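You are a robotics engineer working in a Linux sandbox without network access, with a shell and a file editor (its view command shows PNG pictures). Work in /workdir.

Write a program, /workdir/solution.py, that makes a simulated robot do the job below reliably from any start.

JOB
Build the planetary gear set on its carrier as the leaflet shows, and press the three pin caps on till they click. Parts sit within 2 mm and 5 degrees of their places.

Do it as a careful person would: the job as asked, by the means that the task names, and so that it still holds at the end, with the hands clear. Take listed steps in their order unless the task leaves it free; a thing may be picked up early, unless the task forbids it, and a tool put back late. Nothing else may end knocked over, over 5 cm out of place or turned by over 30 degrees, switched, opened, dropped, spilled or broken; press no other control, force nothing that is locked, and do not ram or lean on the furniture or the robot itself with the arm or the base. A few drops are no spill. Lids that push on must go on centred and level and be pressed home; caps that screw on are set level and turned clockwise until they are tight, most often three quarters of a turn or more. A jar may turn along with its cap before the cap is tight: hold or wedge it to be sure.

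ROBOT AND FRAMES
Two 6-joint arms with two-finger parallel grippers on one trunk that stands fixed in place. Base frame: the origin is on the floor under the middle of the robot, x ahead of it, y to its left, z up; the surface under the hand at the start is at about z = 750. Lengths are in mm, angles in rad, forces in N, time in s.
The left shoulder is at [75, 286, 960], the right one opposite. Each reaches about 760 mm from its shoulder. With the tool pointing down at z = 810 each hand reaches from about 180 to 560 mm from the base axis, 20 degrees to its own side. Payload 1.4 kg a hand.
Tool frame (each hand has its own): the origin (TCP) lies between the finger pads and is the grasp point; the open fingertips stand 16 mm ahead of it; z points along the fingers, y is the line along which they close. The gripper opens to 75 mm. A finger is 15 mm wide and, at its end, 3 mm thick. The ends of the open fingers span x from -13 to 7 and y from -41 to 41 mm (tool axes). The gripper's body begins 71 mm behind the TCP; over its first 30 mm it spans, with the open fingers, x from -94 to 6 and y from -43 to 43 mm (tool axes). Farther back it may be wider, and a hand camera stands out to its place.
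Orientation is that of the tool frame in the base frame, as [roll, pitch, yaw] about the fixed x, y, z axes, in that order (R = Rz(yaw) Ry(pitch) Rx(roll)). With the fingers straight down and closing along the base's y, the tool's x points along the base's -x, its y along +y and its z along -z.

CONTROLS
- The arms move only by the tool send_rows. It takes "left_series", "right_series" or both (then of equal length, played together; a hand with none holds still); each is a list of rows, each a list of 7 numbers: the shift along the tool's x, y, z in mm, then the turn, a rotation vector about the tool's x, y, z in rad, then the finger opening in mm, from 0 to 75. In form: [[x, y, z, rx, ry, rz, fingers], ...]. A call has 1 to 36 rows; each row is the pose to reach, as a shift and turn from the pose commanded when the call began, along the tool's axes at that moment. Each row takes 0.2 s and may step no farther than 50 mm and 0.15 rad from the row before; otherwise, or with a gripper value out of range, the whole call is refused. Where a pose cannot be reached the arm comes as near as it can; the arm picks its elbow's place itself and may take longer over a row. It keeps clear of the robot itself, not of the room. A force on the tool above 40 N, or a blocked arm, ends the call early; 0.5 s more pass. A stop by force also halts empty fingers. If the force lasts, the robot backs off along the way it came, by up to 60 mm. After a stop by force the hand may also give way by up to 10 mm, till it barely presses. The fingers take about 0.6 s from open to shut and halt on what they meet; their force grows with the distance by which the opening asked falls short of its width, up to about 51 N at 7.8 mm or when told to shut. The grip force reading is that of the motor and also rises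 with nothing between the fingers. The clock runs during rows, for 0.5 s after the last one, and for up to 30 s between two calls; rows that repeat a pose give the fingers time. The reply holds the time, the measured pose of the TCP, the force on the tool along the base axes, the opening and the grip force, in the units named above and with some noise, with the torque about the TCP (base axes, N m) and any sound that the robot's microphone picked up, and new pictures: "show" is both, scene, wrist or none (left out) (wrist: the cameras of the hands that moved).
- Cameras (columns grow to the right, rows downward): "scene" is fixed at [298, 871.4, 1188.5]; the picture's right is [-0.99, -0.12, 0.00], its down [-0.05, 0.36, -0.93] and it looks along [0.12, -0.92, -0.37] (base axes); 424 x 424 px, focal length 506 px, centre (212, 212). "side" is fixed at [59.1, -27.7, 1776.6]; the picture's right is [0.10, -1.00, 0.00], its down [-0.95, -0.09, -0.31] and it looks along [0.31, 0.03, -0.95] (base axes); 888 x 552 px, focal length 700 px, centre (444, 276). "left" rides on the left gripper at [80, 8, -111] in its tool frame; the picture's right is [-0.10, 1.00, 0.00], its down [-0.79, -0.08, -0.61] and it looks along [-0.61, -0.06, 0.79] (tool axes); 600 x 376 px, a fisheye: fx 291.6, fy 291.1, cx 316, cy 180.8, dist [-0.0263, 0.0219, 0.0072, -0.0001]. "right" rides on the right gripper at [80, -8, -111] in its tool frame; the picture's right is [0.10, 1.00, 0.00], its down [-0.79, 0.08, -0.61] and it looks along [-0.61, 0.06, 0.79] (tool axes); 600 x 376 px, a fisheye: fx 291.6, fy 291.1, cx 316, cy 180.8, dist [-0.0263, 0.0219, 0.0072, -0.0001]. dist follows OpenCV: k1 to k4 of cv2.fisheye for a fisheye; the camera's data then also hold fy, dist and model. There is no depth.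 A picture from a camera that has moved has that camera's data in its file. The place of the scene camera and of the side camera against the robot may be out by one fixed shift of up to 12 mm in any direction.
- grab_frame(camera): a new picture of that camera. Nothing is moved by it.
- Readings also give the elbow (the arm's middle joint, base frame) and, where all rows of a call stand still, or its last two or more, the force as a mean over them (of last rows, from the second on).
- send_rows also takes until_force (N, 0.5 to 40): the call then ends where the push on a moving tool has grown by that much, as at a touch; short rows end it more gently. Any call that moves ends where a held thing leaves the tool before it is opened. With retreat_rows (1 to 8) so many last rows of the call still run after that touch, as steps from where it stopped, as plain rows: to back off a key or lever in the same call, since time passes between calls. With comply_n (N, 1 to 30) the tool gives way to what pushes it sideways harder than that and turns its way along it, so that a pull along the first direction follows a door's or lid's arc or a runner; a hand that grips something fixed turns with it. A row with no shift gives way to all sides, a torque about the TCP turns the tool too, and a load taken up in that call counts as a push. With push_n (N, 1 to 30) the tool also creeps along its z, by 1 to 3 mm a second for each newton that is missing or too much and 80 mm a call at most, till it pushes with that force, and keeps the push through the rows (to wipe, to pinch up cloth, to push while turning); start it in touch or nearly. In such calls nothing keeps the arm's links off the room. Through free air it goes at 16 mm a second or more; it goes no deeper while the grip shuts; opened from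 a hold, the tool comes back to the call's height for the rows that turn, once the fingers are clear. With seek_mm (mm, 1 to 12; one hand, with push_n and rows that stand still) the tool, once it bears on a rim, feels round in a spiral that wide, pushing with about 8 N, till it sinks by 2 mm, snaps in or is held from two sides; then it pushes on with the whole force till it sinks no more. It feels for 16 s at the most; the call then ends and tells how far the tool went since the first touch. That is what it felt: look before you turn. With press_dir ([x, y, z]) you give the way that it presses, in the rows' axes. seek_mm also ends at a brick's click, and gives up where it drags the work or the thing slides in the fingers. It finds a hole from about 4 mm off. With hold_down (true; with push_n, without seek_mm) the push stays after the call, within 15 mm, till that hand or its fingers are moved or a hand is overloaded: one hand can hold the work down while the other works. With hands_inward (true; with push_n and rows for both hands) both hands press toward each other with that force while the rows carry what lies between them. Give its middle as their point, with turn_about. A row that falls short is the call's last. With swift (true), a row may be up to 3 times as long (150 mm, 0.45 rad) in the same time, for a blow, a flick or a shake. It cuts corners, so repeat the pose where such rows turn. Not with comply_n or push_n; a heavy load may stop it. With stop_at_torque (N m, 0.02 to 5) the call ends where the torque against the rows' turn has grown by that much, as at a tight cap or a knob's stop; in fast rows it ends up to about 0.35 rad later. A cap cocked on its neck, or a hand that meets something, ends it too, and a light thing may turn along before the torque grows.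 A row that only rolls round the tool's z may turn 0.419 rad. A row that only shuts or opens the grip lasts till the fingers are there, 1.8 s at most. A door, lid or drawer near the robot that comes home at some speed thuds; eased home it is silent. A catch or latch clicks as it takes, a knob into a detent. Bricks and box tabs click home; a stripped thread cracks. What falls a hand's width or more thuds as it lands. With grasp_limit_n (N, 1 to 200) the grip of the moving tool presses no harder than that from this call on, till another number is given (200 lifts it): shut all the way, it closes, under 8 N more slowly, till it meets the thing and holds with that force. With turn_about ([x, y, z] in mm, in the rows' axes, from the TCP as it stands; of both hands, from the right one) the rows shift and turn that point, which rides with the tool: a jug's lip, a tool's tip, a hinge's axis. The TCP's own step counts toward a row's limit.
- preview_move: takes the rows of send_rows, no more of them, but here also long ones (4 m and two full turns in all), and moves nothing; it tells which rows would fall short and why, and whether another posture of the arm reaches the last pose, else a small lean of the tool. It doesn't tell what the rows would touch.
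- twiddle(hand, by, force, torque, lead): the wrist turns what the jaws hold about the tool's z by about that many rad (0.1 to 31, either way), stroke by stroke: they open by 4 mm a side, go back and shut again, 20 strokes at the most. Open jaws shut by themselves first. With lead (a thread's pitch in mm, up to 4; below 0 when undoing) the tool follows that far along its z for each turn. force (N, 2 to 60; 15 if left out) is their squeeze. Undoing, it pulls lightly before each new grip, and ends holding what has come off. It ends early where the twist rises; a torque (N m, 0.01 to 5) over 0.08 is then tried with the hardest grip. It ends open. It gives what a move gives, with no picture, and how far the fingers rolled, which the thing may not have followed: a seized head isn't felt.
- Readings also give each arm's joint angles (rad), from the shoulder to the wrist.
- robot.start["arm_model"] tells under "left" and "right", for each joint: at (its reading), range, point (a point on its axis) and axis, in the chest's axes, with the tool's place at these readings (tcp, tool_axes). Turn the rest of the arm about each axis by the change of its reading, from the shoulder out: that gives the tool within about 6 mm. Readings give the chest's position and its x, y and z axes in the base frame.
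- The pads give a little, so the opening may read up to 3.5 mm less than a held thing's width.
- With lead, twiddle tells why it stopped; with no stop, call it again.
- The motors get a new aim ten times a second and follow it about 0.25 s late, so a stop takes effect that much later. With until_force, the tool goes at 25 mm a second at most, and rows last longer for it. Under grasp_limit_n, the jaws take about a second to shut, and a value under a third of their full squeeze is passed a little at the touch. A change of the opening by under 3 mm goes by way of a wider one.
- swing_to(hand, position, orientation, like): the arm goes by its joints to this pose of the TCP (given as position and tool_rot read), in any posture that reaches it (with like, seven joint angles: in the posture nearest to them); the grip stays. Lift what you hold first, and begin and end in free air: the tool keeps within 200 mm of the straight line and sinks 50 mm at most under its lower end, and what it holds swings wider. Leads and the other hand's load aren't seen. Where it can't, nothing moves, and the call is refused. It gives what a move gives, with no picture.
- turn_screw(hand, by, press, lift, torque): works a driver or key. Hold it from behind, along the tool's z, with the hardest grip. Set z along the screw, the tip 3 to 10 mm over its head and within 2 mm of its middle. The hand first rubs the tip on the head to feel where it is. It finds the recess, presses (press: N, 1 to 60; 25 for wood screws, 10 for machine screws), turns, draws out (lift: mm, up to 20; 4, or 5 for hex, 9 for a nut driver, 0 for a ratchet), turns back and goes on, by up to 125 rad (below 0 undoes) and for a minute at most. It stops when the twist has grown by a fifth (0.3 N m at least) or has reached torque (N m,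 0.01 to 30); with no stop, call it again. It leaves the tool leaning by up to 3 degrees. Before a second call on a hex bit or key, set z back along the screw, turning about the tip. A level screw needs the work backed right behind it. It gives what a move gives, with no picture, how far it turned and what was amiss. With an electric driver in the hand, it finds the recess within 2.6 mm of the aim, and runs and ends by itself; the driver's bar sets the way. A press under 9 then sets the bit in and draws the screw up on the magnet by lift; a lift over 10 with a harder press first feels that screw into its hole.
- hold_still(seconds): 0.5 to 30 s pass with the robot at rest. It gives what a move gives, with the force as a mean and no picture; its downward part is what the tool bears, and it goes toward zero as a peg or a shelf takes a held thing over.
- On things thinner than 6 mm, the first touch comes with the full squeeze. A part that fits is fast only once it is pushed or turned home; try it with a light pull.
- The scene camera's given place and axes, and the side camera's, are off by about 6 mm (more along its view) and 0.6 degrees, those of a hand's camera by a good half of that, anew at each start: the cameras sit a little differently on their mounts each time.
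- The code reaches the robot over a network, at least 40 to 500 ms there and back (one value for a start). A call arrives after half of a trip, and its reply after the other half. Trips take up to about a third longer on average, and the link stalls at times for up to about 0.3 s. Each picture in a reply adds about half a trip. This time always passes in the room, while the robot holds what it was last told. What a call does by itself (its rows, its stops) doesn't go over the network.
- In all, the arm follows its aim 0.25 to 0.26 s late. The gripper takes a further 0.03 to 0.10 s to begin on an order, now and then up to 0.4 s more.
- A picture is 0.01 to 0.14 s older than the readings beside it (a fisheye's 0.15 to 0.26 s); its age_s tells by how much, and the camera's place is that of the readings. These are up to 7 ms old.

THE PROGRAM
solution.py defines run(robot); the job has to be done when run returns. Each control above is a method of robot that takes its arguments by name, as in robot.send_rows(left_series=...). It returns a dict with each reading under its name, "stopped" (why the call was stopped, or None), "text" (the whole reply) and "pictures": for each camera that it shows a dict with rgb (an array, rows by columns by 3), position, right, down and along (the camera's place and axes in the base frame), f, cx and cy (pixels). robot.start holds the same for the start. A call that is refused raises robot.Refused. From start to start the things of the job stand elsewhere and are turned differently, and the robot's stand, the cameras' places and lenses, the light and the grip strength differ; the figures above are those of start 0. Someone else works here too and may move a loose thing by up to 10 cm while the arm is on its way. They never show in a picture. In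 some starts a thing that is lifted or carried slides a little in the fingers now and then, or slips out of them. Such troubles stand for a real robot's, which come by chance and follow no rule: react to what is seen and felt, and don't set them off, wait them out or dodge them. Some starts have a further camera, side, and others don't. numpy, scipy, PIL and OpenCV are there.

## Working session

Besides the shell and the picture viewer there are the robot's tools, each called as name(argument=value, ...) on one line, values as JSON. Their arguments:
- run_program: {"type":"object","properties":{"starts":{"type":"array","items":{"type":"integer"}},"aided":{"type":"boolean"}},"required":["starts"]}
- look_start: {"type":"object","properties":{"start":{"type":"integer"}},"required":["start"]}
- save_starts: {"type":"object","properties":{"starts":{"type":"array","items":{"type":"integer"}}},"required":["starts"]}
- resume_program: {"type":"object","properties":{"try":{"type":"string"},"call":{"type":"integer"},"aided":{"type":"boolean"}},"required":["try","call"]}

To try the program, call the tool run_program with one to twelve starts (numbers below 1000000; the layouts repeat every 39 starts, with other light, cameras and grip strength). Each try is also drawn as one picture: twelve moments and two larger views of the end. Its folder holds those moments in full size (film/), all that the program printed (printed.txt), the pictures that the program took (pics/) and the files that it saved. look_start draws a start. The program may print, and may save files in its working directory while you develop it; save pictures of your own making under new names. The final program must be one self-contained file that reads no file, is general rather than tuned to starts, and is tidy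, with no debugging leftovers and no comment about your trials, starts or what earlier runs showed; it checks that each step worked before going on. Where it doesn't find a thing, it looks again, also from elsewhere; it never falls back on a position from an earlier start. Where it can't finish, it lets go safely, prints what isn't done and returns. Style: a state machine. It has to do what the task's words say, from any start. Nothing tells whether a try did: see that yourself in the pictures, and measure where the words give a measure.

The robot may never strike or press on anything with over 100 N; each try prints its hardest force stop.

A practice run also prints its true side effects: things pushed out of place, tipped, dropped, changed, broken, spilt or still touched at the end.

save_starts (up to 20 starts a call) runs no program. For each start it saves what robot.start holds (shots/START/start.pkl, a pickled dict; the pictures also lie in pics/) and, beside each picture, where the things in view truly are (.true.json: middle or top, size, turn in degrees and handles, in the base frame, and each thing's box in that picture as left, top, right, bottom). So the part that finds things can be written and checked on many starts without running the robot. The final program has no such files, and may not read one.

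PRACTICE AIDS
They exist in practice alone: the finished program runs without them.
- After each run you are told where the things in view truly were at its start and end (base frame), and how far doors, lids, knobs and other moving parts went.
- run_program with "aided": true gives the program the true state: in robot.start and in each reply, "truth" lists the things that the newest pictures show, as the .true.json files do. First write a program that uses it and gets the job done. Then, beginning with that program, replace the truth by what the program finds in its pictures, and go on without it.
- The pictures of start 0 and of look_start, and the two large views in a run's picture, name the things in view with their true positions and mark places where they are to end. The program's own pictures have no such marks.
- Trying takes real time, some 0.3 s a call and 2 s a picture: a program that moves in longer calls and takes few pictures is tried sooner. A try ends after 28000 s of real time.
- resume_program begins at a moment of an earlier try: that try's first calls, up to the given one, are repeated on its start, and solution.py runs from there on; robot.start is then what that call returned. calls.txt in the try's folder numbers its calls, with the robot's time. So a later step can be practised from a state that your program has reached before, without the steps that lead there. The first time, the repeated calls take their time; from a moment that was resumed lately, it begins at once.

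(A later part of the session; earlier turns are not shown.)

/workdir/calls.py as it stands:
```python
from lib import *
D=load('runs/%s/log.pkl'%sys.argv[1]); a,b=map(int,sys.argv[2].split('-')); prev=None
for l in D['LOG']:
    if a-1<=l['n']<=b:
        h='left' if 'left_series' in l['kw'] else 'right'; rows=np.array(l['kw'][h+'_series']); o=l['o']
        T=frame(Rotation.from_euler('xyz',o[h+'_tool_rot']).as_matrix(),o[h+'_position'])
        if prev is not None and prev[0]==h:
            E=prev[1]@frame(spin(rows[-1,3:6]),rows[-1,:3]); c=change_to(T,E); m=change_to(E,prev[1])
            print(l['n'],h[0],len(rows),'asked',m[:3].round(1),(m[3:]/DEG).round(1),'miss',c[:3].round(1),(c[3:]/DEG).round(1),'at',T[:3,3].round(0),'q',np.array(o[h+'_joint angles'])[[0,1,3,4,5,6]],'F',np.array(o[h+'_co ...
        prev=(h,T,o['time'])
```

View /workdir/v/a.png

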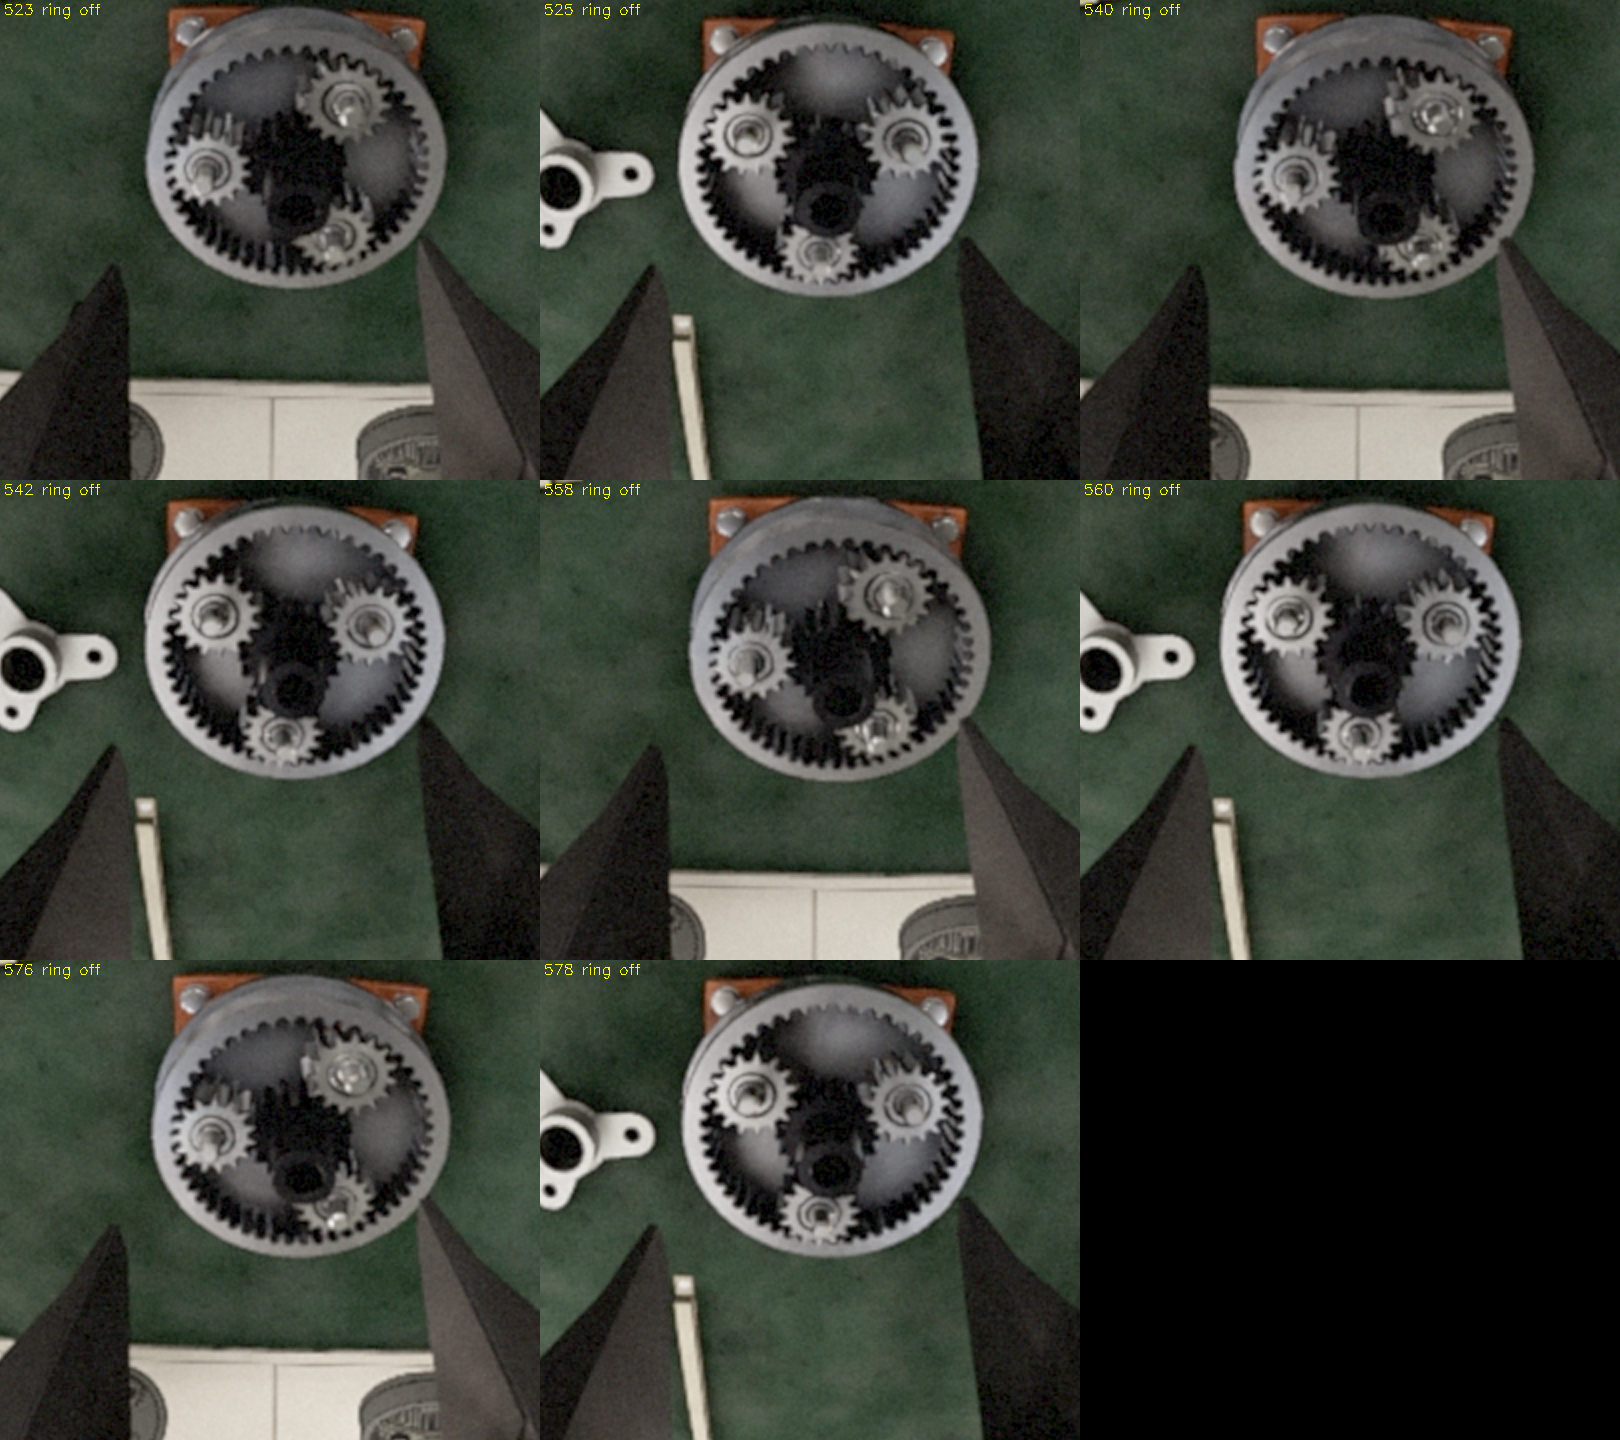

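```bash
cd /workdir; for s in 315 318 320 322 338; do echo == $s; grep -E "STEP|SETBACK|map (washer|bearing|cap|planet|carrier)" runs/027_start$s/notes.txt | awk '/SETBACK/{k=1} {print}' | cut -c1-100 | grep -E "$( [ $s = 315 ] && echo 'STEP [0-5] |SETB|^7. map (washer|carr)' ; [ $s = 318 ] && echo 'STEP (7|8|9|12|13|14) |SETB|map (cap|planet|carr)'; [ $s = 320 -o $s = 322 ] && echo 'STEP [0-2] |SETB|map (washer|carr)'; [ $s = 338 ] && echo 'STEP 10|SETB')"; done; python3 calls.py 027_start315 296-301 | cut -c1-170;  python3 show.py runs/027_start315 n:300-316 2 raw
```

```text
== 315
73 * STEP 0 washer [361.1    8.7  750.02] left lean 10 pick 320 put 350 cost 3.4 
107 * STEP 1 washer [328.   -51.76 750.33] left lean 0 pick 310 put 330 cost 2.9 
144 * STEP 2 washer [ 463.71 -129.72  750.33] right lean 0 pick 20 put 50 cost 0.0 via [320.  24.]
169 * STEP 2 washer [320.33  22.08 750.34] left lean 10 pick 310 put 320 cost 3.4 
180 SETBACK stopped in row 11 (left hand): the held thing left the tool; the commanded pose is now t
190 * STEP 2 washer [377.34  32.94 749.86] left lean 0 pick 260 put 270 cost 3.7 
221 * STEP 3 bearing [358.92 135.02 750.  ] left lean 10 pick 330 put 350 cost 0.5 
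254 * STEP 4 bearing [267.63 202.91 750.  ] left lean 0 pick 340 put 330 cost 0.0 
288 * STEP 5 bearing [ 294.09 -262.46  750.  ] right lean 0 pick 10 put 50 cost 0.0 via [320.  24.]
299 SETBACK the bearing has slipped out
== 318
71 map cap [ 254.37 -185.63  750.  ] 2.8 [0. 0. 0.]
71 map cap [559.83 -91.25 750.  ] 1.9 [0. 0. 0.]
71 map cap [ 565.63 -243.28  750.  ] 2.3 [0. 0. 0.]
71 map cap [407.33 309.12 750.  ] 0.0 [0. 0. 0.]
71 map carrier [440.08  20.65 780.  ] 9.0 [0. 0. 0.]
71 map planet [ 433.99 -163.09  750.  ] 3.5 [0. 0. 0.]
71 map planet [ 505.62 -176.69  750.  ] 2.4 [0. 0. 0.]
71 map planet [423.86 130.72 750.  ] 2.8 [0. 0. 0.]
315 * STEP 7 planet [ 434.27 -163.    750.  ] right lean 20 pick 20 put 40 cost 1.8 
352 * STEP 8 planet [ 505.92 -177.08  750.  ] right lean 10 pick 20 put 330 cost 0.9 
365 SETBACK stopped in row 3 (right hand): the held thing left the tool; the commanded pose is now t
374 * STEP 8 planet [424.46 130.59 750.  ] left lean 0 pick 340 put 320 cost 0.0 via [296.  96.]
396 * STEP 8 planet [296.01  96.68 750.  ] right lean 0 pick 60 put 130 cost 0.8 
434 * STEP 9 planet [ 503.7  -178.03  750.  ] right lean 10 pick 20 put 90 cost 0.7 
611 * STEP 12 cap [ 254.09 -186.15  750.  ] left lean 20 pick 290 put 30 cost 4.1 
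622 SETBACK stopped in row 7 (left hand): the held thing left the tool; the commanded pose is now th
630 * STEP 12 cap [560.23 -91.51 750.  ] right lean 20 pick 20 put 50 cost 0.6 via [308.  24.]
654 * STEP 12 cap [307.73  23.47 750.  ] left lean 10 pick 310 put 230 cost 3.5 
691 * STEP 13 cap [ 565.78 -243.67  750.  ] right lean 10 pick 10 put 330 cost 2.5 
722 * STEP 14 cap [ 254.59 -184.38  750.  ] right lean 10 pick 50 put 90 cost 1.8 
== 320
69 map carrier [500.99  84.14 780.  ] 9.0 [0. 0. 0.]
69 map washer [526.64 -49.24 750.35] 4.0 [-0.57 -0.47  0.  ]
69 map washer [479.95 -97.63 750.15] 4.0 [ 1.59 -0.39  0.  ]
69 map washer [ 506.39 -143.61  750.3 ] 4.0 [ 0.03 -0.48  0.  ]
73 * STEP 0 washer [526.6  -49.5  750.36] left lean 30 pick 320 put 10 cost 7.0 
86 SETBACK stopped in row 11 (left hand): the held thing left the tool; the commanded pose is now th
96 * STEP 0 washer [479.85 -98.14 750.32] left lean 30 pick 320 put 40 cost 7.3 
108 SETBACK stopped in row 23 (left hand): the held thing left the tool; the commanded pose is now t
121 * STEP 0 washer [ 506.44 -144.1   750.39] right lean 10 pick 20 put 50 cost 0.2 via [308. -24.]
145 * STEP 0 washer [307.28 -25.64 750.72] left lean 0 pick 310 put 70 cost 5.6 
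180 * STEP 1 washer [523.39  -7.44 750.  ] left lean 20 pick 320 put 330 cost 5.5 
216 * STEP 2 washer [429.68   4.3  750.23] left lean 20 pick 320 put 310 cost 4.8 
== 322
71 map carrier [446.5  170.11 780.  ] 9.0 [0. 0. 0.]
71 map washer [480.79   3.56 749.75] 4.0 [-0.36 -1.11  0.  ]
71 map washer [377.31 -11.36 760.72] 4.0 [ 1.64 -2.29  0.  ]
71 map washer [512.69 -67.73 750.41] 3.9 [ 0.14  0.59 -0.  ]
75 * STEP 0 washer [480.88   3.23 749.79] left lean 20 pick 320 put 350 cost 4.7 
111 * STEP 1 washer [377.26 -11.83 760.79] right lean 0 pick 60 put 50 cost 0.0 via [320. -36.]
135 * STEP 1 washer [320.09 -39.97 750.1 ] left lean 0 pick 310 put 330 cost 3.0 
171 * STEP 2 washer [512.57 -68.4  750.36] right lean 10 pick 30 put 50 cost 0.5 via [320. -24.]
182 SETBACK stopped in row 9 (right hand): the held thing left the tool; the commanded pose is now t
192 * STEP 2 washer [500.74 -66.59 750.37] right lean 10 pick 0 put 50 cost 0.2 via [320. -24.]
204 SETBACK stopped in row 13 (right hand): the held thing left the tool; the commanded pose is now 
216 * STEP 2 washer [411.06 -33.22 749.96] left lean 10 pick 320 put 320 cost 3.4 
== 338
474 * STEP 10 ring [446.09 317.7  750.  ] left lean 0 pick 0 put 10 cost 0.2 
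487 SETBACK stopped in row 9 (left hand): the held thing left the tool; the commanded pose is now th
495 * STEP 10 ring [443.82 329.21 750.  ] left lean 0 pick 30 put 290 cost 0.4 
296 r 1 asked [0. 0. 0.] [0. 0. 0.] miss [0. 0. 0.] [0. 0. 0.] at [ 267. -270.  776.] q [0.13 0.39 2.29 0.57 1.57 0.05] F [-0.1 -0.6 -0.3] w 14.5 dt 1.0
297 r 1 asked [ 0.2 -0.1 -0.1] [-0.   0.  -0.1] miss [-0.3  0.6  0.1] [ 0.  -0.   0.1] at [ 267. -270.  776.] q [0.13 0.39 2.3  0.57 1.57 0.05] F [ 0.2 -0.6  0.8] w 14.5 
298 r 5 asked [-0. -0. 25.] [0. 0. 0.] miss [-0.5 -0.1 -4.1] [-0.   0.3  0. ] at [ 267. -270.  797.] q [0.13 0.33 2.27 0.67 1.57 0.05] F [ 0.3 -0.6 -1.3] w 14.5 dt 1.8
299 r 20 asked [ 46.6 269.3  -3.4] [ 0.4 -0.4 40.3] miss [2.8 1.3 6.7] [ 0.6 -0.5 -0.3] at [316.   1. 801.] q [0.85 0.9  1.26 1.08 1.57 0.08] F [ 1.   1.7 -0.1] w 0.0 dt 
300 r 2 asked [0. 0. 0.] [0. 0. 0.] miss [-1.4 -0.3 -1. ] [-0.2  0.   0.2] at [315.   0. 800.] q [0.86 0.9  1.27 1.07 1.57 0.07] F [ 0.3 -0.4  0.4] w 9.9 dt 1.4
301 r 6 asked [-26.3 -21.7 113.7] [0.  0.  1.3] miss [ 0.8 -0.9 -4.7] [-0.3  0.3  0. ] at [289. -22. 909.] q [0.87 0.65 1.27 1.34 1.57 0.07] F [ 0.9  2.8 -0.8] w 9.9 dt 2
7
```

View /workdir/v/a.png

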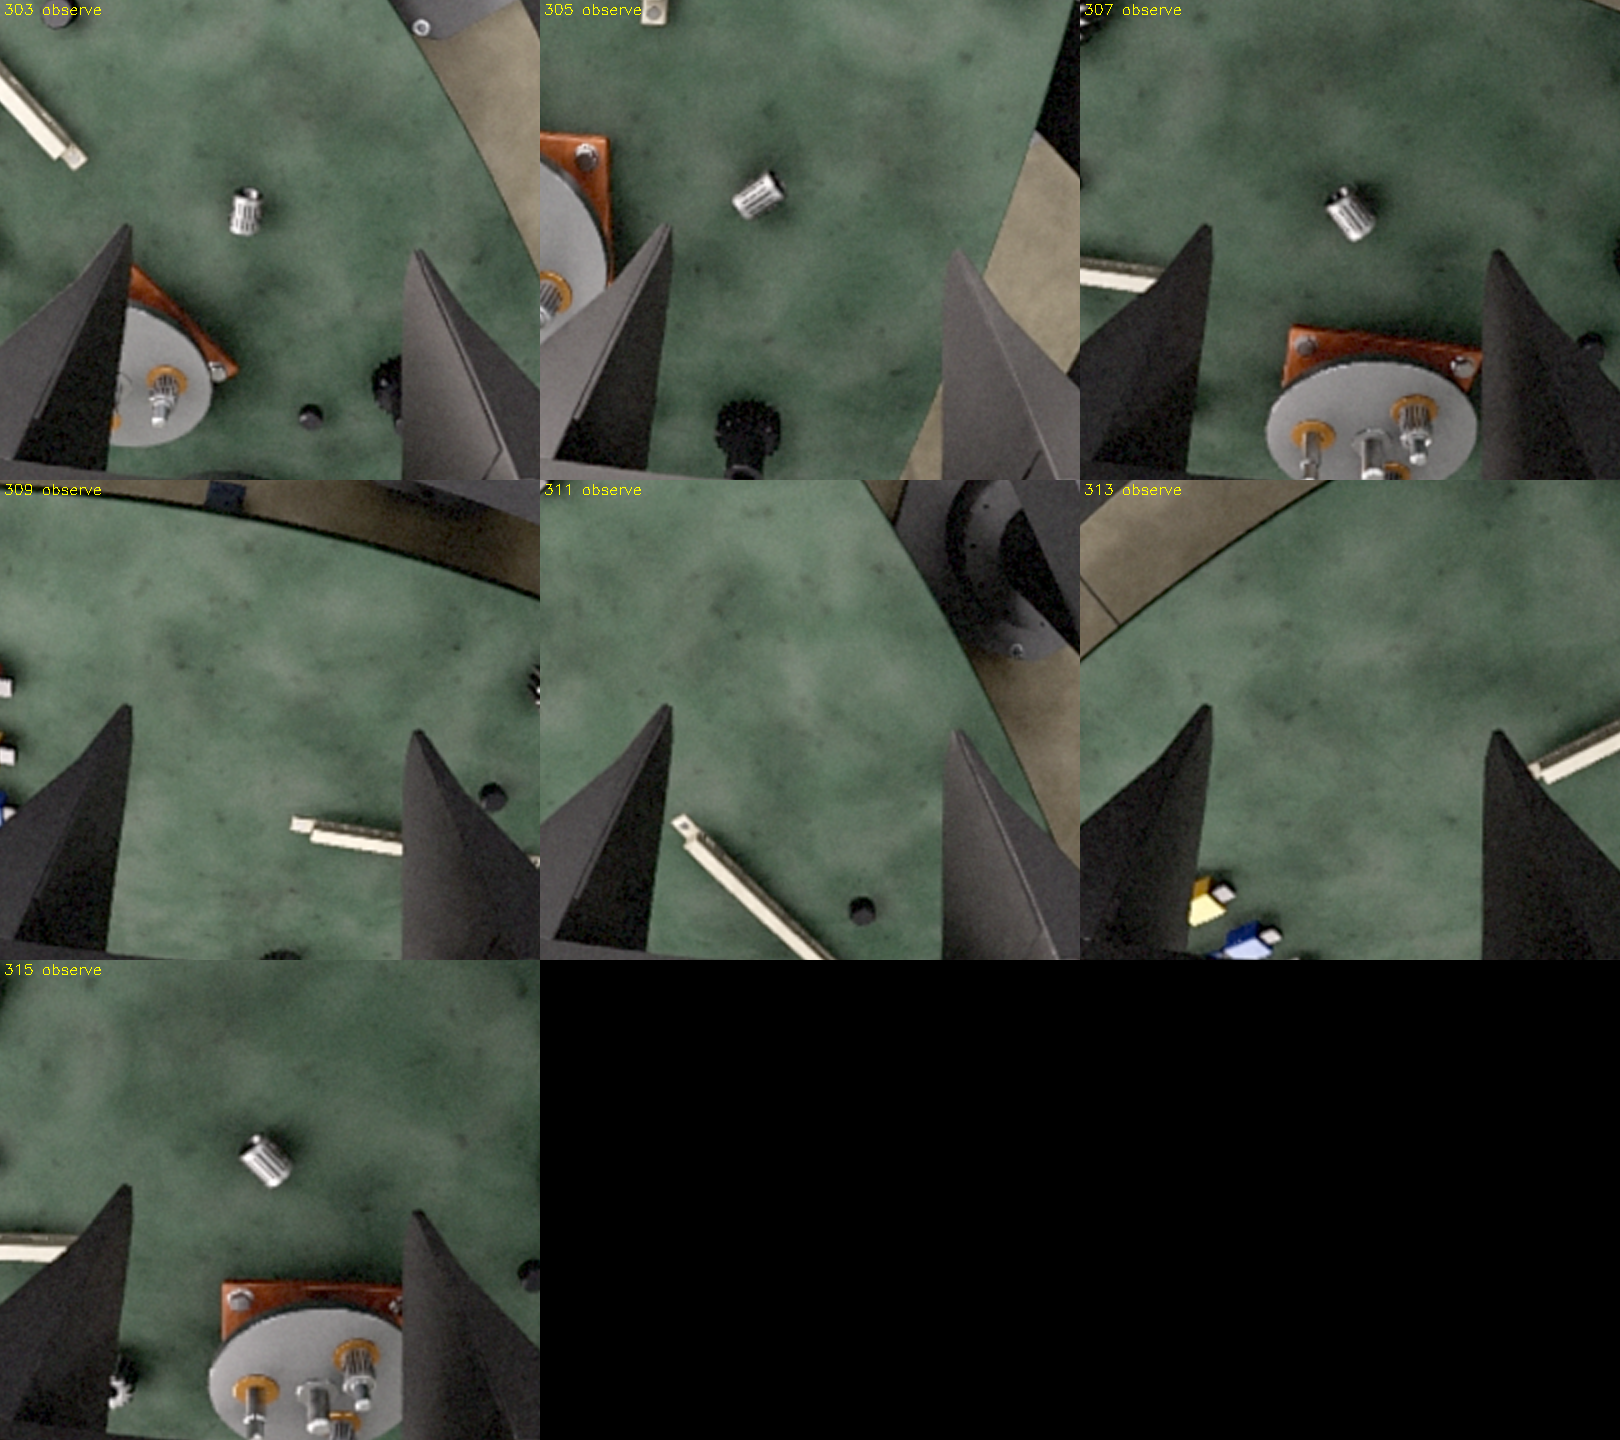

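```bash
cd /workdir; ls runs/027_start318 | grep -v ck_ ; ls runs/027_start318/film | head -30; ls runs/027_start318/pics | tail -4; cat ringoff2.py; cat lib.py | head -40
```

```text
calls.txt
film
film.png
index.pkl
log.pkl
notes.txt
pics
printed.txt
solution.py
00_0s.png
01_58s.png
02_111s.png
03_184s.png
04_295s.png
05_465s.png
06_639s.png
07_835s.png
08_1031s.png
09_1271s.png
10_1568s.png
11_1835s.png
805_right.json
805_right.png
818_right.json
818_right.png
from show import *
A=[]
for d in sorted(glob.glob('runs/%s*'%sys.argv[1])):
    D=views('/workdir/'+d);V=D['VIEWS'];row=[];offs=[]
    for v in V:
        if v['tag'] in ('after ring','after spider','after cap') and v['file']:
            view=v['view'];shape,base=v['items'][0][:2];k,p=v['items'][1][:2]
            solids=shape.solids+tuple(s.moved((inverse(base)@p)[:3,3]) for s in k.solids)
            inner=replace(shape,edges=tuple(e for e in shape.edges if e.radius<50),solids=solids);ring=replace(RING,solids=solids)
            off=np.zeros(3);pose=base
            for _ in range(3):
                whole=replace(inner,edges=inner.edges+(RING.edges[0].moved(off),))
                w=fit_shape(view,whole,pose,spread_of(4,3,1*DEG,1.5*DEG),2);pose=w.pose
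                f,b=(fit_shape(view,s,pose,spread_of(3,.02,.01*DEG,2*DEG),7) for s in (ring,inner))
                off=(inverse(b.pose)@f.pose)[:3,3];pose=b.pose
            o=f.pose[:2,3]-b.pose[:2,3];offs.append((o,unit(view.eye[:2]-pose[:2,3]),k.name))
            row.append('%s %s %.2f/%.2f'%(k.name[0],o.round(1),b.support,f.support))
    print(d[-3:],*row,sep=' | ')
    m=np.mean([o[0] for o in offs],0)
    A+=[(*(o-m),(o-m)@e) for o,e,k in offs]
A=np.array(A);print(A.std(0),A.mean(0))
import glob,pickle,json,time,sys
from mont import mont
_src=''.join(open(f).read() for f in sorted(glob.glob('/workdir/src/[0-9]*.py')))
open('/workdir/core.py','w').write(_src)
from core import *
exec(open('/workdir/src/debug.py').read())
np.set_printoptions(precision=2,suppress=True,linewidth=170)
NAMES={'pinion washer':WASHER,'needle bearing':BEARING,'planet pinion':PLANET,'sun pinion':SUN,'ring gear':RING,'carrier spider':SPIDER,'pin cap':CAP,'planet carrier':CARRIER}
def truth(s):
    th={}
    for f in glob.glob(f'/workdir/shots/{s%39}/pics/*.true.json'):
        for t in json.load(open(f))['things']:
            if t['name'] in NAMES: th[(t['name'],tuple(t['centre']))]=(NAMES[t['name']],np.array(t['centre']),t['yaw'],t['tilt'])
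    return list(th.values())
def rawview(o,h):
    j=o['pictures'][h];T=frame(Rotation.from_euler('xyz',o[h+'_tool_rot']).as_matrix(),o[h+'_position'])
    C=frame(Rotation.from_matrix(np.array([j['right'],j['down'],j['along']]).T).as_matrix(),j['position'])
    return View(j,T,inverse(T)@C,o[h+'_width'])
def draw(view,items,scale=2,gamma=.65,crop=None):
    im=np.clip(255*(view.rgb[...,::-1]/255)**gamma,0,255).astype(np.uint8)
    im=cv2.resize(im,None,fx=scale,fy=scale,interpolation=cv2.INTER_CUBIC)
    for it in items:
        shape,pose=it[:2];txt=it[2] if len(it)>2 else ''
        p=trace_edges(view,shape.edges,shape.solids,pose)[0]
        for u in view.project(carry(pose,p)):
            u=np.round((u+.5)*scale-.5).astype(int);cv2.circle(im,tuple(map(int,u)),1 if scale>3 else 0,(255,0,255),-1)
        u=view.project(pose[:3,3])*scale
        if txt: cv2.putText(im,txt,(int(u[0])+12,int(u[1])),0,.4,(0,255,255))
    if crop: im=im[crop[1]*scale:crop[3]*scale,crop[0]*scale:crop[2]*scale]
    return np.ascontiguousarray(im)
class Fake:
    def __init__(s,st): s.start=st
def replay(run):
    D=pickle.load(open(f'runs/{run}/log.pkl','rb'));W=World();A={h:Arm(Fake(D['start']),h,W) for h in HANDS}
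    def view(h,i):
        o=D['LOG'][i]['o'];A[h]._note(o);return A[h].view_of(o['pictures'][h])
    return D,W,A,view
CARRIERS={}
def truth(s):
    th={}
```

```bash
cd /workdir && ls && wc -l src/*.py && cat src/10_base.py src/20_shapes.py
```

```text
ba.py
body.py
btest.py
build.sh
c0.txt
c1.txt
calls.py
capR.pkl
capan.py
capdata.pkl
capdata.py
capdata0.pkl
capdata1.pkl
capmodel.py
captest.py
cfg.py
cfg_push.py
core.py
dbg1.py
dev.py
dev_run.py
e1.py
e2.py
e3.py
e4.py
e5.py
e6.py
e7.py
elb.py
evaldet.py
evalmap.py
exp_ring.py
exp_turn.py
explib.py
lib.py
mont.py
p0.txt
p1.txt
pics
pindata.pkl
pindata.py
pintest.py
pintest2.py
plantest.py
pt0.txt
pt1.txt
refine.py
ringoff.py
ringoff2.py
runs
rv.py
sag.py
shots
show.py
slab.py
slips.py
slips2.py
solution.py
src
src_018
src_021
src_024
src_025
src_025pre
src_027
start0
stiff.py
strip.py
sub.py
summ.py
t2.py
ttest.py
v
vtest.py
zoom.py
  162 src/10_base.py
  165 src/20_shapes.py
  329 src/30_view.py
  200 src/40_world.py
  226 src/50_arm.py
  158 src/55_scout.py
  141 src/60_plan.py
  252 src/70_handle.py
  218 src/80_job.py
   51 src/debug.py
 1902 total
"""Build the planetary gear set on its carrier and press the three pin caps home.

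The hand cameras find the parts and, as a by-product, calibrate the arms. Every part
is picked, measured in the fingers, lined up with the carrier in the same picture,
lowered by touch and checked. Lengths are in mm, angles in rad, forces in N.
"""
from dataclasses import dataclass, field, replace
from itertools import islice, product

import cv2
import numpy as np
from scipy.spatial.transform import Rotation

HANDS = ("left", "right")
TABLE = 750.0
UP = np.array([0.0, 0.0, 1.0])
DEG = np.pi / 180
FULL_OPEN = 75.0
SAFE_HEIGHT = 872.0                         # of the empty tool while it travels
FINGERTIP = np.array([7.0, 0.0, 16.0])      # the fingers' leading corner, tool frame
STAND_FRONT, STAND_TOP = 165.0, 864.0       # the slab that the arms stand on, with a margin
EASY_ELBOW, STRAIGHTEST_ELBOW = 0.9, 0.55   # a stretched arm is hard to steer


# ---------------------------------------------------------------- rigid motions

def frame(axes=np.eye(3), at=(0, 0, 0)):
    pose = np.eye(4)
    pose[:3, :3], pose[:3, 3] = axes, at
    return pose


def spin(vector):
    return cv2.Rodrigues(np.asarray(vector, float))[0]


def upright(at, yaw=0.0):
    return frame(spin(yaw * UP), at)


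def inverse(pose):
    return frame(pose[:3, :3].T, -pose[:3, :3].T @ pose[:3, 3])


def carry(pose, points):
    return np.asarray(points, float) @ pose[:3, :3].T + pose[:3, 3]


def nudged(pose, change):
    """The pose shifted by change[:3] and turned on the spot by change[3:], in outer axes."""
    return frame(spin(change[3:]) @ pose[:3, :3], pose[:3, 3] + change[:3])


def shifted(pose, offset):
    return frame(pose[:3, :3], pose[:3, 3] + offset)


def raised(pose, height):
    return shifted(pose, height * UP)


def change_to(goal, pose):
    """The change that nudges pose onto goal."""
    turn = Rotation.from_matrix(goal[:3, :3] @ pose[:3, :3].T).as_rotvec()
    return np.r_[goal[:3, 3] - pose[:3, 3], turn]


def stride(goal, pose, pace):
    """How many rows it takes from a pose to goal."""
    change = change_to(goal, pose)
    return max(length(change[:3]) / pace, length(change[3:]) / 0.1)


def straight(start, goal, pace):
    """The rows' poses from start to goal."""
    count = int(stride(goal, start, pace)) + 1
    return [nudged(start, change_to(goal, start) * k / count) for k in range(1, count + 1)]


def lever(offsets):
    """How points at these offsets from a pose's origin move with a change of the pose."""
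    offsets = np.atleast_2d(offsets)
    turning = np.cross(np.eye(3), offsets[:, None]).transpose(0, 2, 1)
    return np.concatenate([np.broadcast_to(np.eye(3), turning.shape), turning], 2)


def tool_axes(heading, lean):
    """Fingers down and closing level, their tips leaning towards the heading."""
    return spin(heading * UP) @ spin([0, -lean, 0]) @ np.diag([-1.0, 1, -1])


def yaw_of(pose):
    return np.arctan2(pose[1, 0] - pose[0, 1], pose[0, 0] + pose[1, 1])


def turn_from_upright(axis):
    return unit(np.cross(UP, axis)) * np.arccos(np.clip(axis[2], -1, 1))


def wrapped(angle, period=2 * np.pi):
    return (angle + period / 2) % period - period / 2


def polar(radius, angle, z=0.0):
    return np.stack(np.broadcast_arrays(radius * np.cos(angle), radius * np.sin(angle), z), -1)


def length(vectors):
    return np.sqrt(np.einsum("...i,...i", vectors, vectors))


def unit(vectors):
    return vectors / (length(vectors)[..., None] + 1e-12)


class Chain:
    """An arm's kinematics as its motors read them."""
    JOINTS = [0, 1, 3, 4, 5, 6]

    def __init__(self, start, hand):
        model = start["arm_model"][hand]
        chest = np.round(start["chest position"], -1)
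        self.axes = unit(np.array(model["axis"], float)[self.JOINTS])
        self.points = np.array(model["point"])[self.JOINTS] + chest
        self.home = np.array(model["at"])[self.JOINTS]
        self.limits = np.array(model["range"])[self.JOINTS]
        axes = Rotation.from_matrix(np.array(model["tool_axes"]).T).as_matrix()
        self.tool = frame(axes, model["tcp"] + chest)
        self.base = self.points[0]

    def forward(self, angles):
        """The tool's pose and the matrix of its changes with the joint angles."""
        pose, axes, points = np.eye(4), [], []
        for axis, point, turn in zip(self.axes, self.points, angles - self.home):
            axes.append(pose[:3, :3] @ axis)
            points.append(carry(pose, point))
            turned = spin(axis * turn)
            pose = pose @ frame(turned, point - turned @ point)
        pose = pose @ self.tool
        return pose, np.vstack([np.cross(axes, pose[:3, 3] - points).T, np.transpose(axes)])

    def solve(self, goal, guess=None):
        """Joint angles for a tool pose, or None if there are none."""
        if guess is None:
            out = carry(goal, [-44, 0, -240]) - self.base
            bearing, heading = np.arctan2(out[1], out[0]), np.arctan2(goal[1, 1], goal[0, 1]) - np.pi / 2
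            guess = [-bearing, 0.5, 1.6, 0.8, np.pi / 2, wrapped(heading - bearing)]
        angles = np.array(guess, float)
        for _ in range(16):
            pose, slopes = self.forward(angles)
            step = np.linalg.solve(slopes, change_to(goal, pose))
            angles += step / max(1.0, np.abs(step).max() / 0.4)
            if np.abs(step).max() < 1e-4:
                return wrapped(angles)
            angles[2] = max(angles[2], 0.1)
        return None

    def slack(self, angles):
        """How far the joints are from their limits and the elbow from straight."""
        if angles is None:
            return -1.0
        return min((angles - self.limits[:, 0]).min(), (self.limits[:, 1] - angles).min(), angles[2] - STRAIGHTEST_ELBOW)


# ---------------------------------------------------------------- the parts

@dataclass(frozen=True)
class Edge:
    """A visible edge of a round feature, in the frame of its part (origin mid-underside).

    With a top it is the outline of a wall from z to top, otherwise a rim at z, of which
    only the near (half = 1) or the far half (-1) may show. The picture gets darker (-1)
    or brighter (1) going outwards over it, or either (0).
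    """
    radius: float
    z: float
    outwards: int = 0
    half: int = 0
    top: float = None
    at: tuple = (0.0, 0.0)
    arm_end: bool = False   # only the half away from the part's axis exists

    def moved(self, offset):
        return replace(self, z=self.z + offset[2], top=self.top and self.top + offset[2],
                       at=tuple(self.at + np.asarray(offset[:2])))

    def trace(self, eye):
        """Points along the edge as seen from eye, with its outward normals and tangents."""
        towards = np.arctan2(eye[1] - self.at[1], eye[0] - self.at[0])
        if self.top is None:
            count = int(np.clip(4 * self.radius, 20, 160))
            angles = (np.arange(count) + 0.5) * 2 * np.pi / count
            angles = towards + angles[self.half * np.cos(angles) >= 0.15 * abs(self.half)]
            if self.arm_end:
                angles = angles[polar(1, angles)[:, :2] @ self.at > 0]
            heights, tangents = self.z, polar(1, angles + np.pi / 2)
        else:
            count = int((self.top - self.z) / 2) + 1
            aside = np.arccos(min(1.0, self.radius / length(eye[:2] - self.at)))
            angles = np.repeat([towards - aside, towards + aside], count)
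            heights, tangents = np.tile(np.linspace(self.z, self.top, count), 2), np.tile(UP, (2 * count, 1))
        return polar(self.radius, angles, heights) + [*self.at, 0], polar(1, angles), tangents


@dataclass(frozen=True)
class Solid:
    """An upright cylinder or tube that hides what lies behind it and is in the fingers' way."""
    radius: float
    z: float
    top: float
    inner: float = -np.inf
    at: tuple = (0.0, 0.0)

    def moved(self, offset):
        return replace(self, z=self.z + offset[2], top=self.top + offset[2], at=tuple(self.at + np.asarray(offset[:2])))

    def hides(self, points, eye):
        """Which points it hides from eye; those on its own surface get no margin."""
        sight, centre = eye - points, self.at - points[:, :2]
        margin = np.where(length(centre) > self.radius + 1.5, 1.0, -1.0)
        enter, leave = ((z - points[:, 2]) / sight[:, 2] for z in (self.z - margin, self.top + margin))
        enter = np.maximum(enter, 0)
        closest = np.clip((centre * sight[:, :2]).sum(1) / (sight[:, :2] ** 2).sum(1), enter, leave)
        near, *ends = (length(centre - along[:, None] * sight[:, :2]) for along in (closest, enter, leave))
        return (points[:, 2] < self.top - 0.6) & (near < self.radius + margin) & (np.maximum(*ends) > self.inner)

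    def clearance(self, points):
        distance = length(points[:, :2] - self.at)
        return np.maximum(np.maximum(distance - self.radius, self.inner - distance), points[:, 2] - self.top).min()


@dataclass(frozen=True)
class Hold:
    """How a part is gripped."""
    width: float
    tips: float             # height of the fingertips over the part's underside
    tilt: float             # degrees by which it is rocked where it does not go in
    twist: float = 0.0      # and turned to and fro
    aside: float = 0.0      # distance of the grip from the part's axis
    weight: float = 0.0     # where that is enough to make the hand sink

    @property
    def sag(self):
        return 3.0 * self.weight


@dataclass(frozen=True)
class Kind:
    name: str
    count: int
    radius: float
    height: float
    edges: tuple
    solids: tuple = ()
    hold: Hold = None

    @property
    def core(self):
        """The shape without the carrier's and the ring's rims, which are easily taken for each other."""
        return replace(self, edges=tuple(edge for edge in self.edges if edge.radius < 50))


def at_pins(*features, reach=1.0):
    return tuple(f.moved(pin * reach) for pin in PINS for f in features)


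PINS = polar(33.0, np.arange(3) * 2 * np.pi / 3)
DISC_HEIGHT = 30.0          # of the carrier's face, the origin of its frame, over the table
PIN_TOP, POST_TOP = 35.0, 26.0

CARRIER = Kind("carrier", 1, 58, PIN_TOP,
               (Edge(58.1, 0, -1), Edge(10.9, 1.7), Edge(6, 4, top=23), Edge(6, 24.6, half=1), Edge(4.6, POST_TOP))
               + at_pins(Edge(4.9, 2, top=20), Edge(4.9, 0, 1, 1), Edge(4, 24.5, top=32), Edge(4, 33.8, half=1),
                         Edge(2.8, PIN_TOP)),
               (Solid(58, -30, -1), Solid(6, 0, POST_TOP))
               + at_pins(Solid(4.9, 0, 22), Solid(4, 22, PIN_TOP)))
WASHER = Kind("washer", 3, 12, 2, (Edge(12, 2), Edge(5.1, 2)), (Solid(12, 0, 0.8),), Hold(24, 0, 9))
BEARING = Kind("bearing", 3, 8, 20, (Edge(8, 20, -1), Edge(5, 19.8, 1), Edge(7.6, 1, 0, 1), Edge(7.7, 2, top=17)),
               (Solid(8, 0, 20),), Hold(16, 7, 5))
SUN = Kind("sun", 1, 20, 46, (Edge(10.9, 46), Edge(6.3, 46, 1), Edge(10.9, 22, top=44), Edge(10.9, 20, 0, 1)),
           (Solid(19.5, 0, 20), Solid(11, 20, 46)), Hold(22, 28, 4))
PLANET = Kind("planet", 3, 16.5, 20, (Edge(8.15, 19.6, 1),), (Solid(16.5, 0, 20),), Hold(32.5, 7, 3, 6))
RING = Kind("ring", 1, 57, 19, (Edge(57, 19, -1),), (Solid(57, 0, 19, 46),), Hold(10, 5, 1.5, 4, 52, 4))
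SPIDER = Kind("spider", 1, 44, 16,
              (Edge(16.9, 16, -1), Edge(12.2, 16, 1)) + at_pins(Edge(3.9, 4, 1), Edge(10.9, 4, -1, arm_end=True)),
              (Solid(17, 0, 16),) + at_pins(Solid(11, 0, 4)) + at_pins(Solid(11, 0, 4), reach=0.65), Hold(34, 6, 3, 2))
CAP = Kind("cap", 3, 8, 11, (Edge(8.1, 11, 0, -1), Edge(7.9, 1.2, 0, 1), Edge(8, 1.5, top=9.5)), (Solid(8, 0, 11),), Hold(16, 3, 4))
KINDS = (CARRIER, RING, SPIDER, SUN, PLANET, WASHER, BEARING, CAP)


@dataclass(frozen=True)
class Step:
    """One part's place on the carrier, and the height at which it first meets something there."""
    kind: Kind
    seat: tuple
    entry: float


def on_pins(kind, z, entry):
    return tuple(Step(kind, tuple(pin + z * UP), entry) for pin in PINS)


SUN_STEP = Step(SUN, (0, 0, 2), POST_TOP)
LEAFLET = (*on_pins(WASHER, 0, PIN_TOP), *on_pins(BEARING, 2, PIN_TOP), SUN_STEP,
           *on_pins(PLANET, 2, PIN_TOP), Step(RING, (0, 0, 0), 22), Step(SPIDER, (0, 0, 22.5), 48),
           *on_pins(CAP, 26.5, PIN_TOP))

# One finger's corners and the stretches of its outline; y counts outwards from its pad.
FINGER = np.array([[7, 0, 16], [7, 3, 16], [-7, 0, 16], [-7, 3, 16], [6, 7.5, -7], [-23, 7.5, -7], [-23, 0, -7],
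                   [6, 26, -48], [-50, 26, -45], [6, 27, -66], [6, 0, -66], [-50, 0, -45], [-55, 0, -66]], float)
FINGER_OUTLINE = (([7, 2.9, 14.5], [6.3, 6.55, -4], 14), ([5.9, 9.35, -11], [5.5, 18.6, -35], 6),
                  ([-6.8, 0, 14.5], [-28.5, 0, -14], 14), ([7, 0.4, 16], [7, 2.3, 16], 4))


def finger_points(points, opening, side):
    return (np.asarray(points) + [0, opening / 2, 0]) * [1, side, 1]


def hand_points(opening):
    """Points on the fingers, the gripper's body and its camera, in the tool frame."""
    finger = []
    for z in (16, 11, 6, 1, -4, -9, -15, -22, -30, -39, -48, -58):
        back, thick = np.interp(z, [-66, -45, -14, 16], [-55, -50, -28, -7]), np.interp(z, [-48, -35, -4, 16], [26, 19, 6.5, 3])
        finger += [(x, y, z) for x in np.linspace(back, 7, int((7 - back) / 6) + 1) for y in (0, thick)]
    body = [(x, y, -70) for x in np.linspace(-94, 6, 6) for y in np.linspace(-50, 50, 6)]
    camera = [(x, y, z) for x in (40, 68, 94) for y in (-22, 0, 22) for z in (-99, -126)]
    return np.vstack([finger_points(finger, opening, -1), finger_points(finger, opening, 1), body, camera])
```

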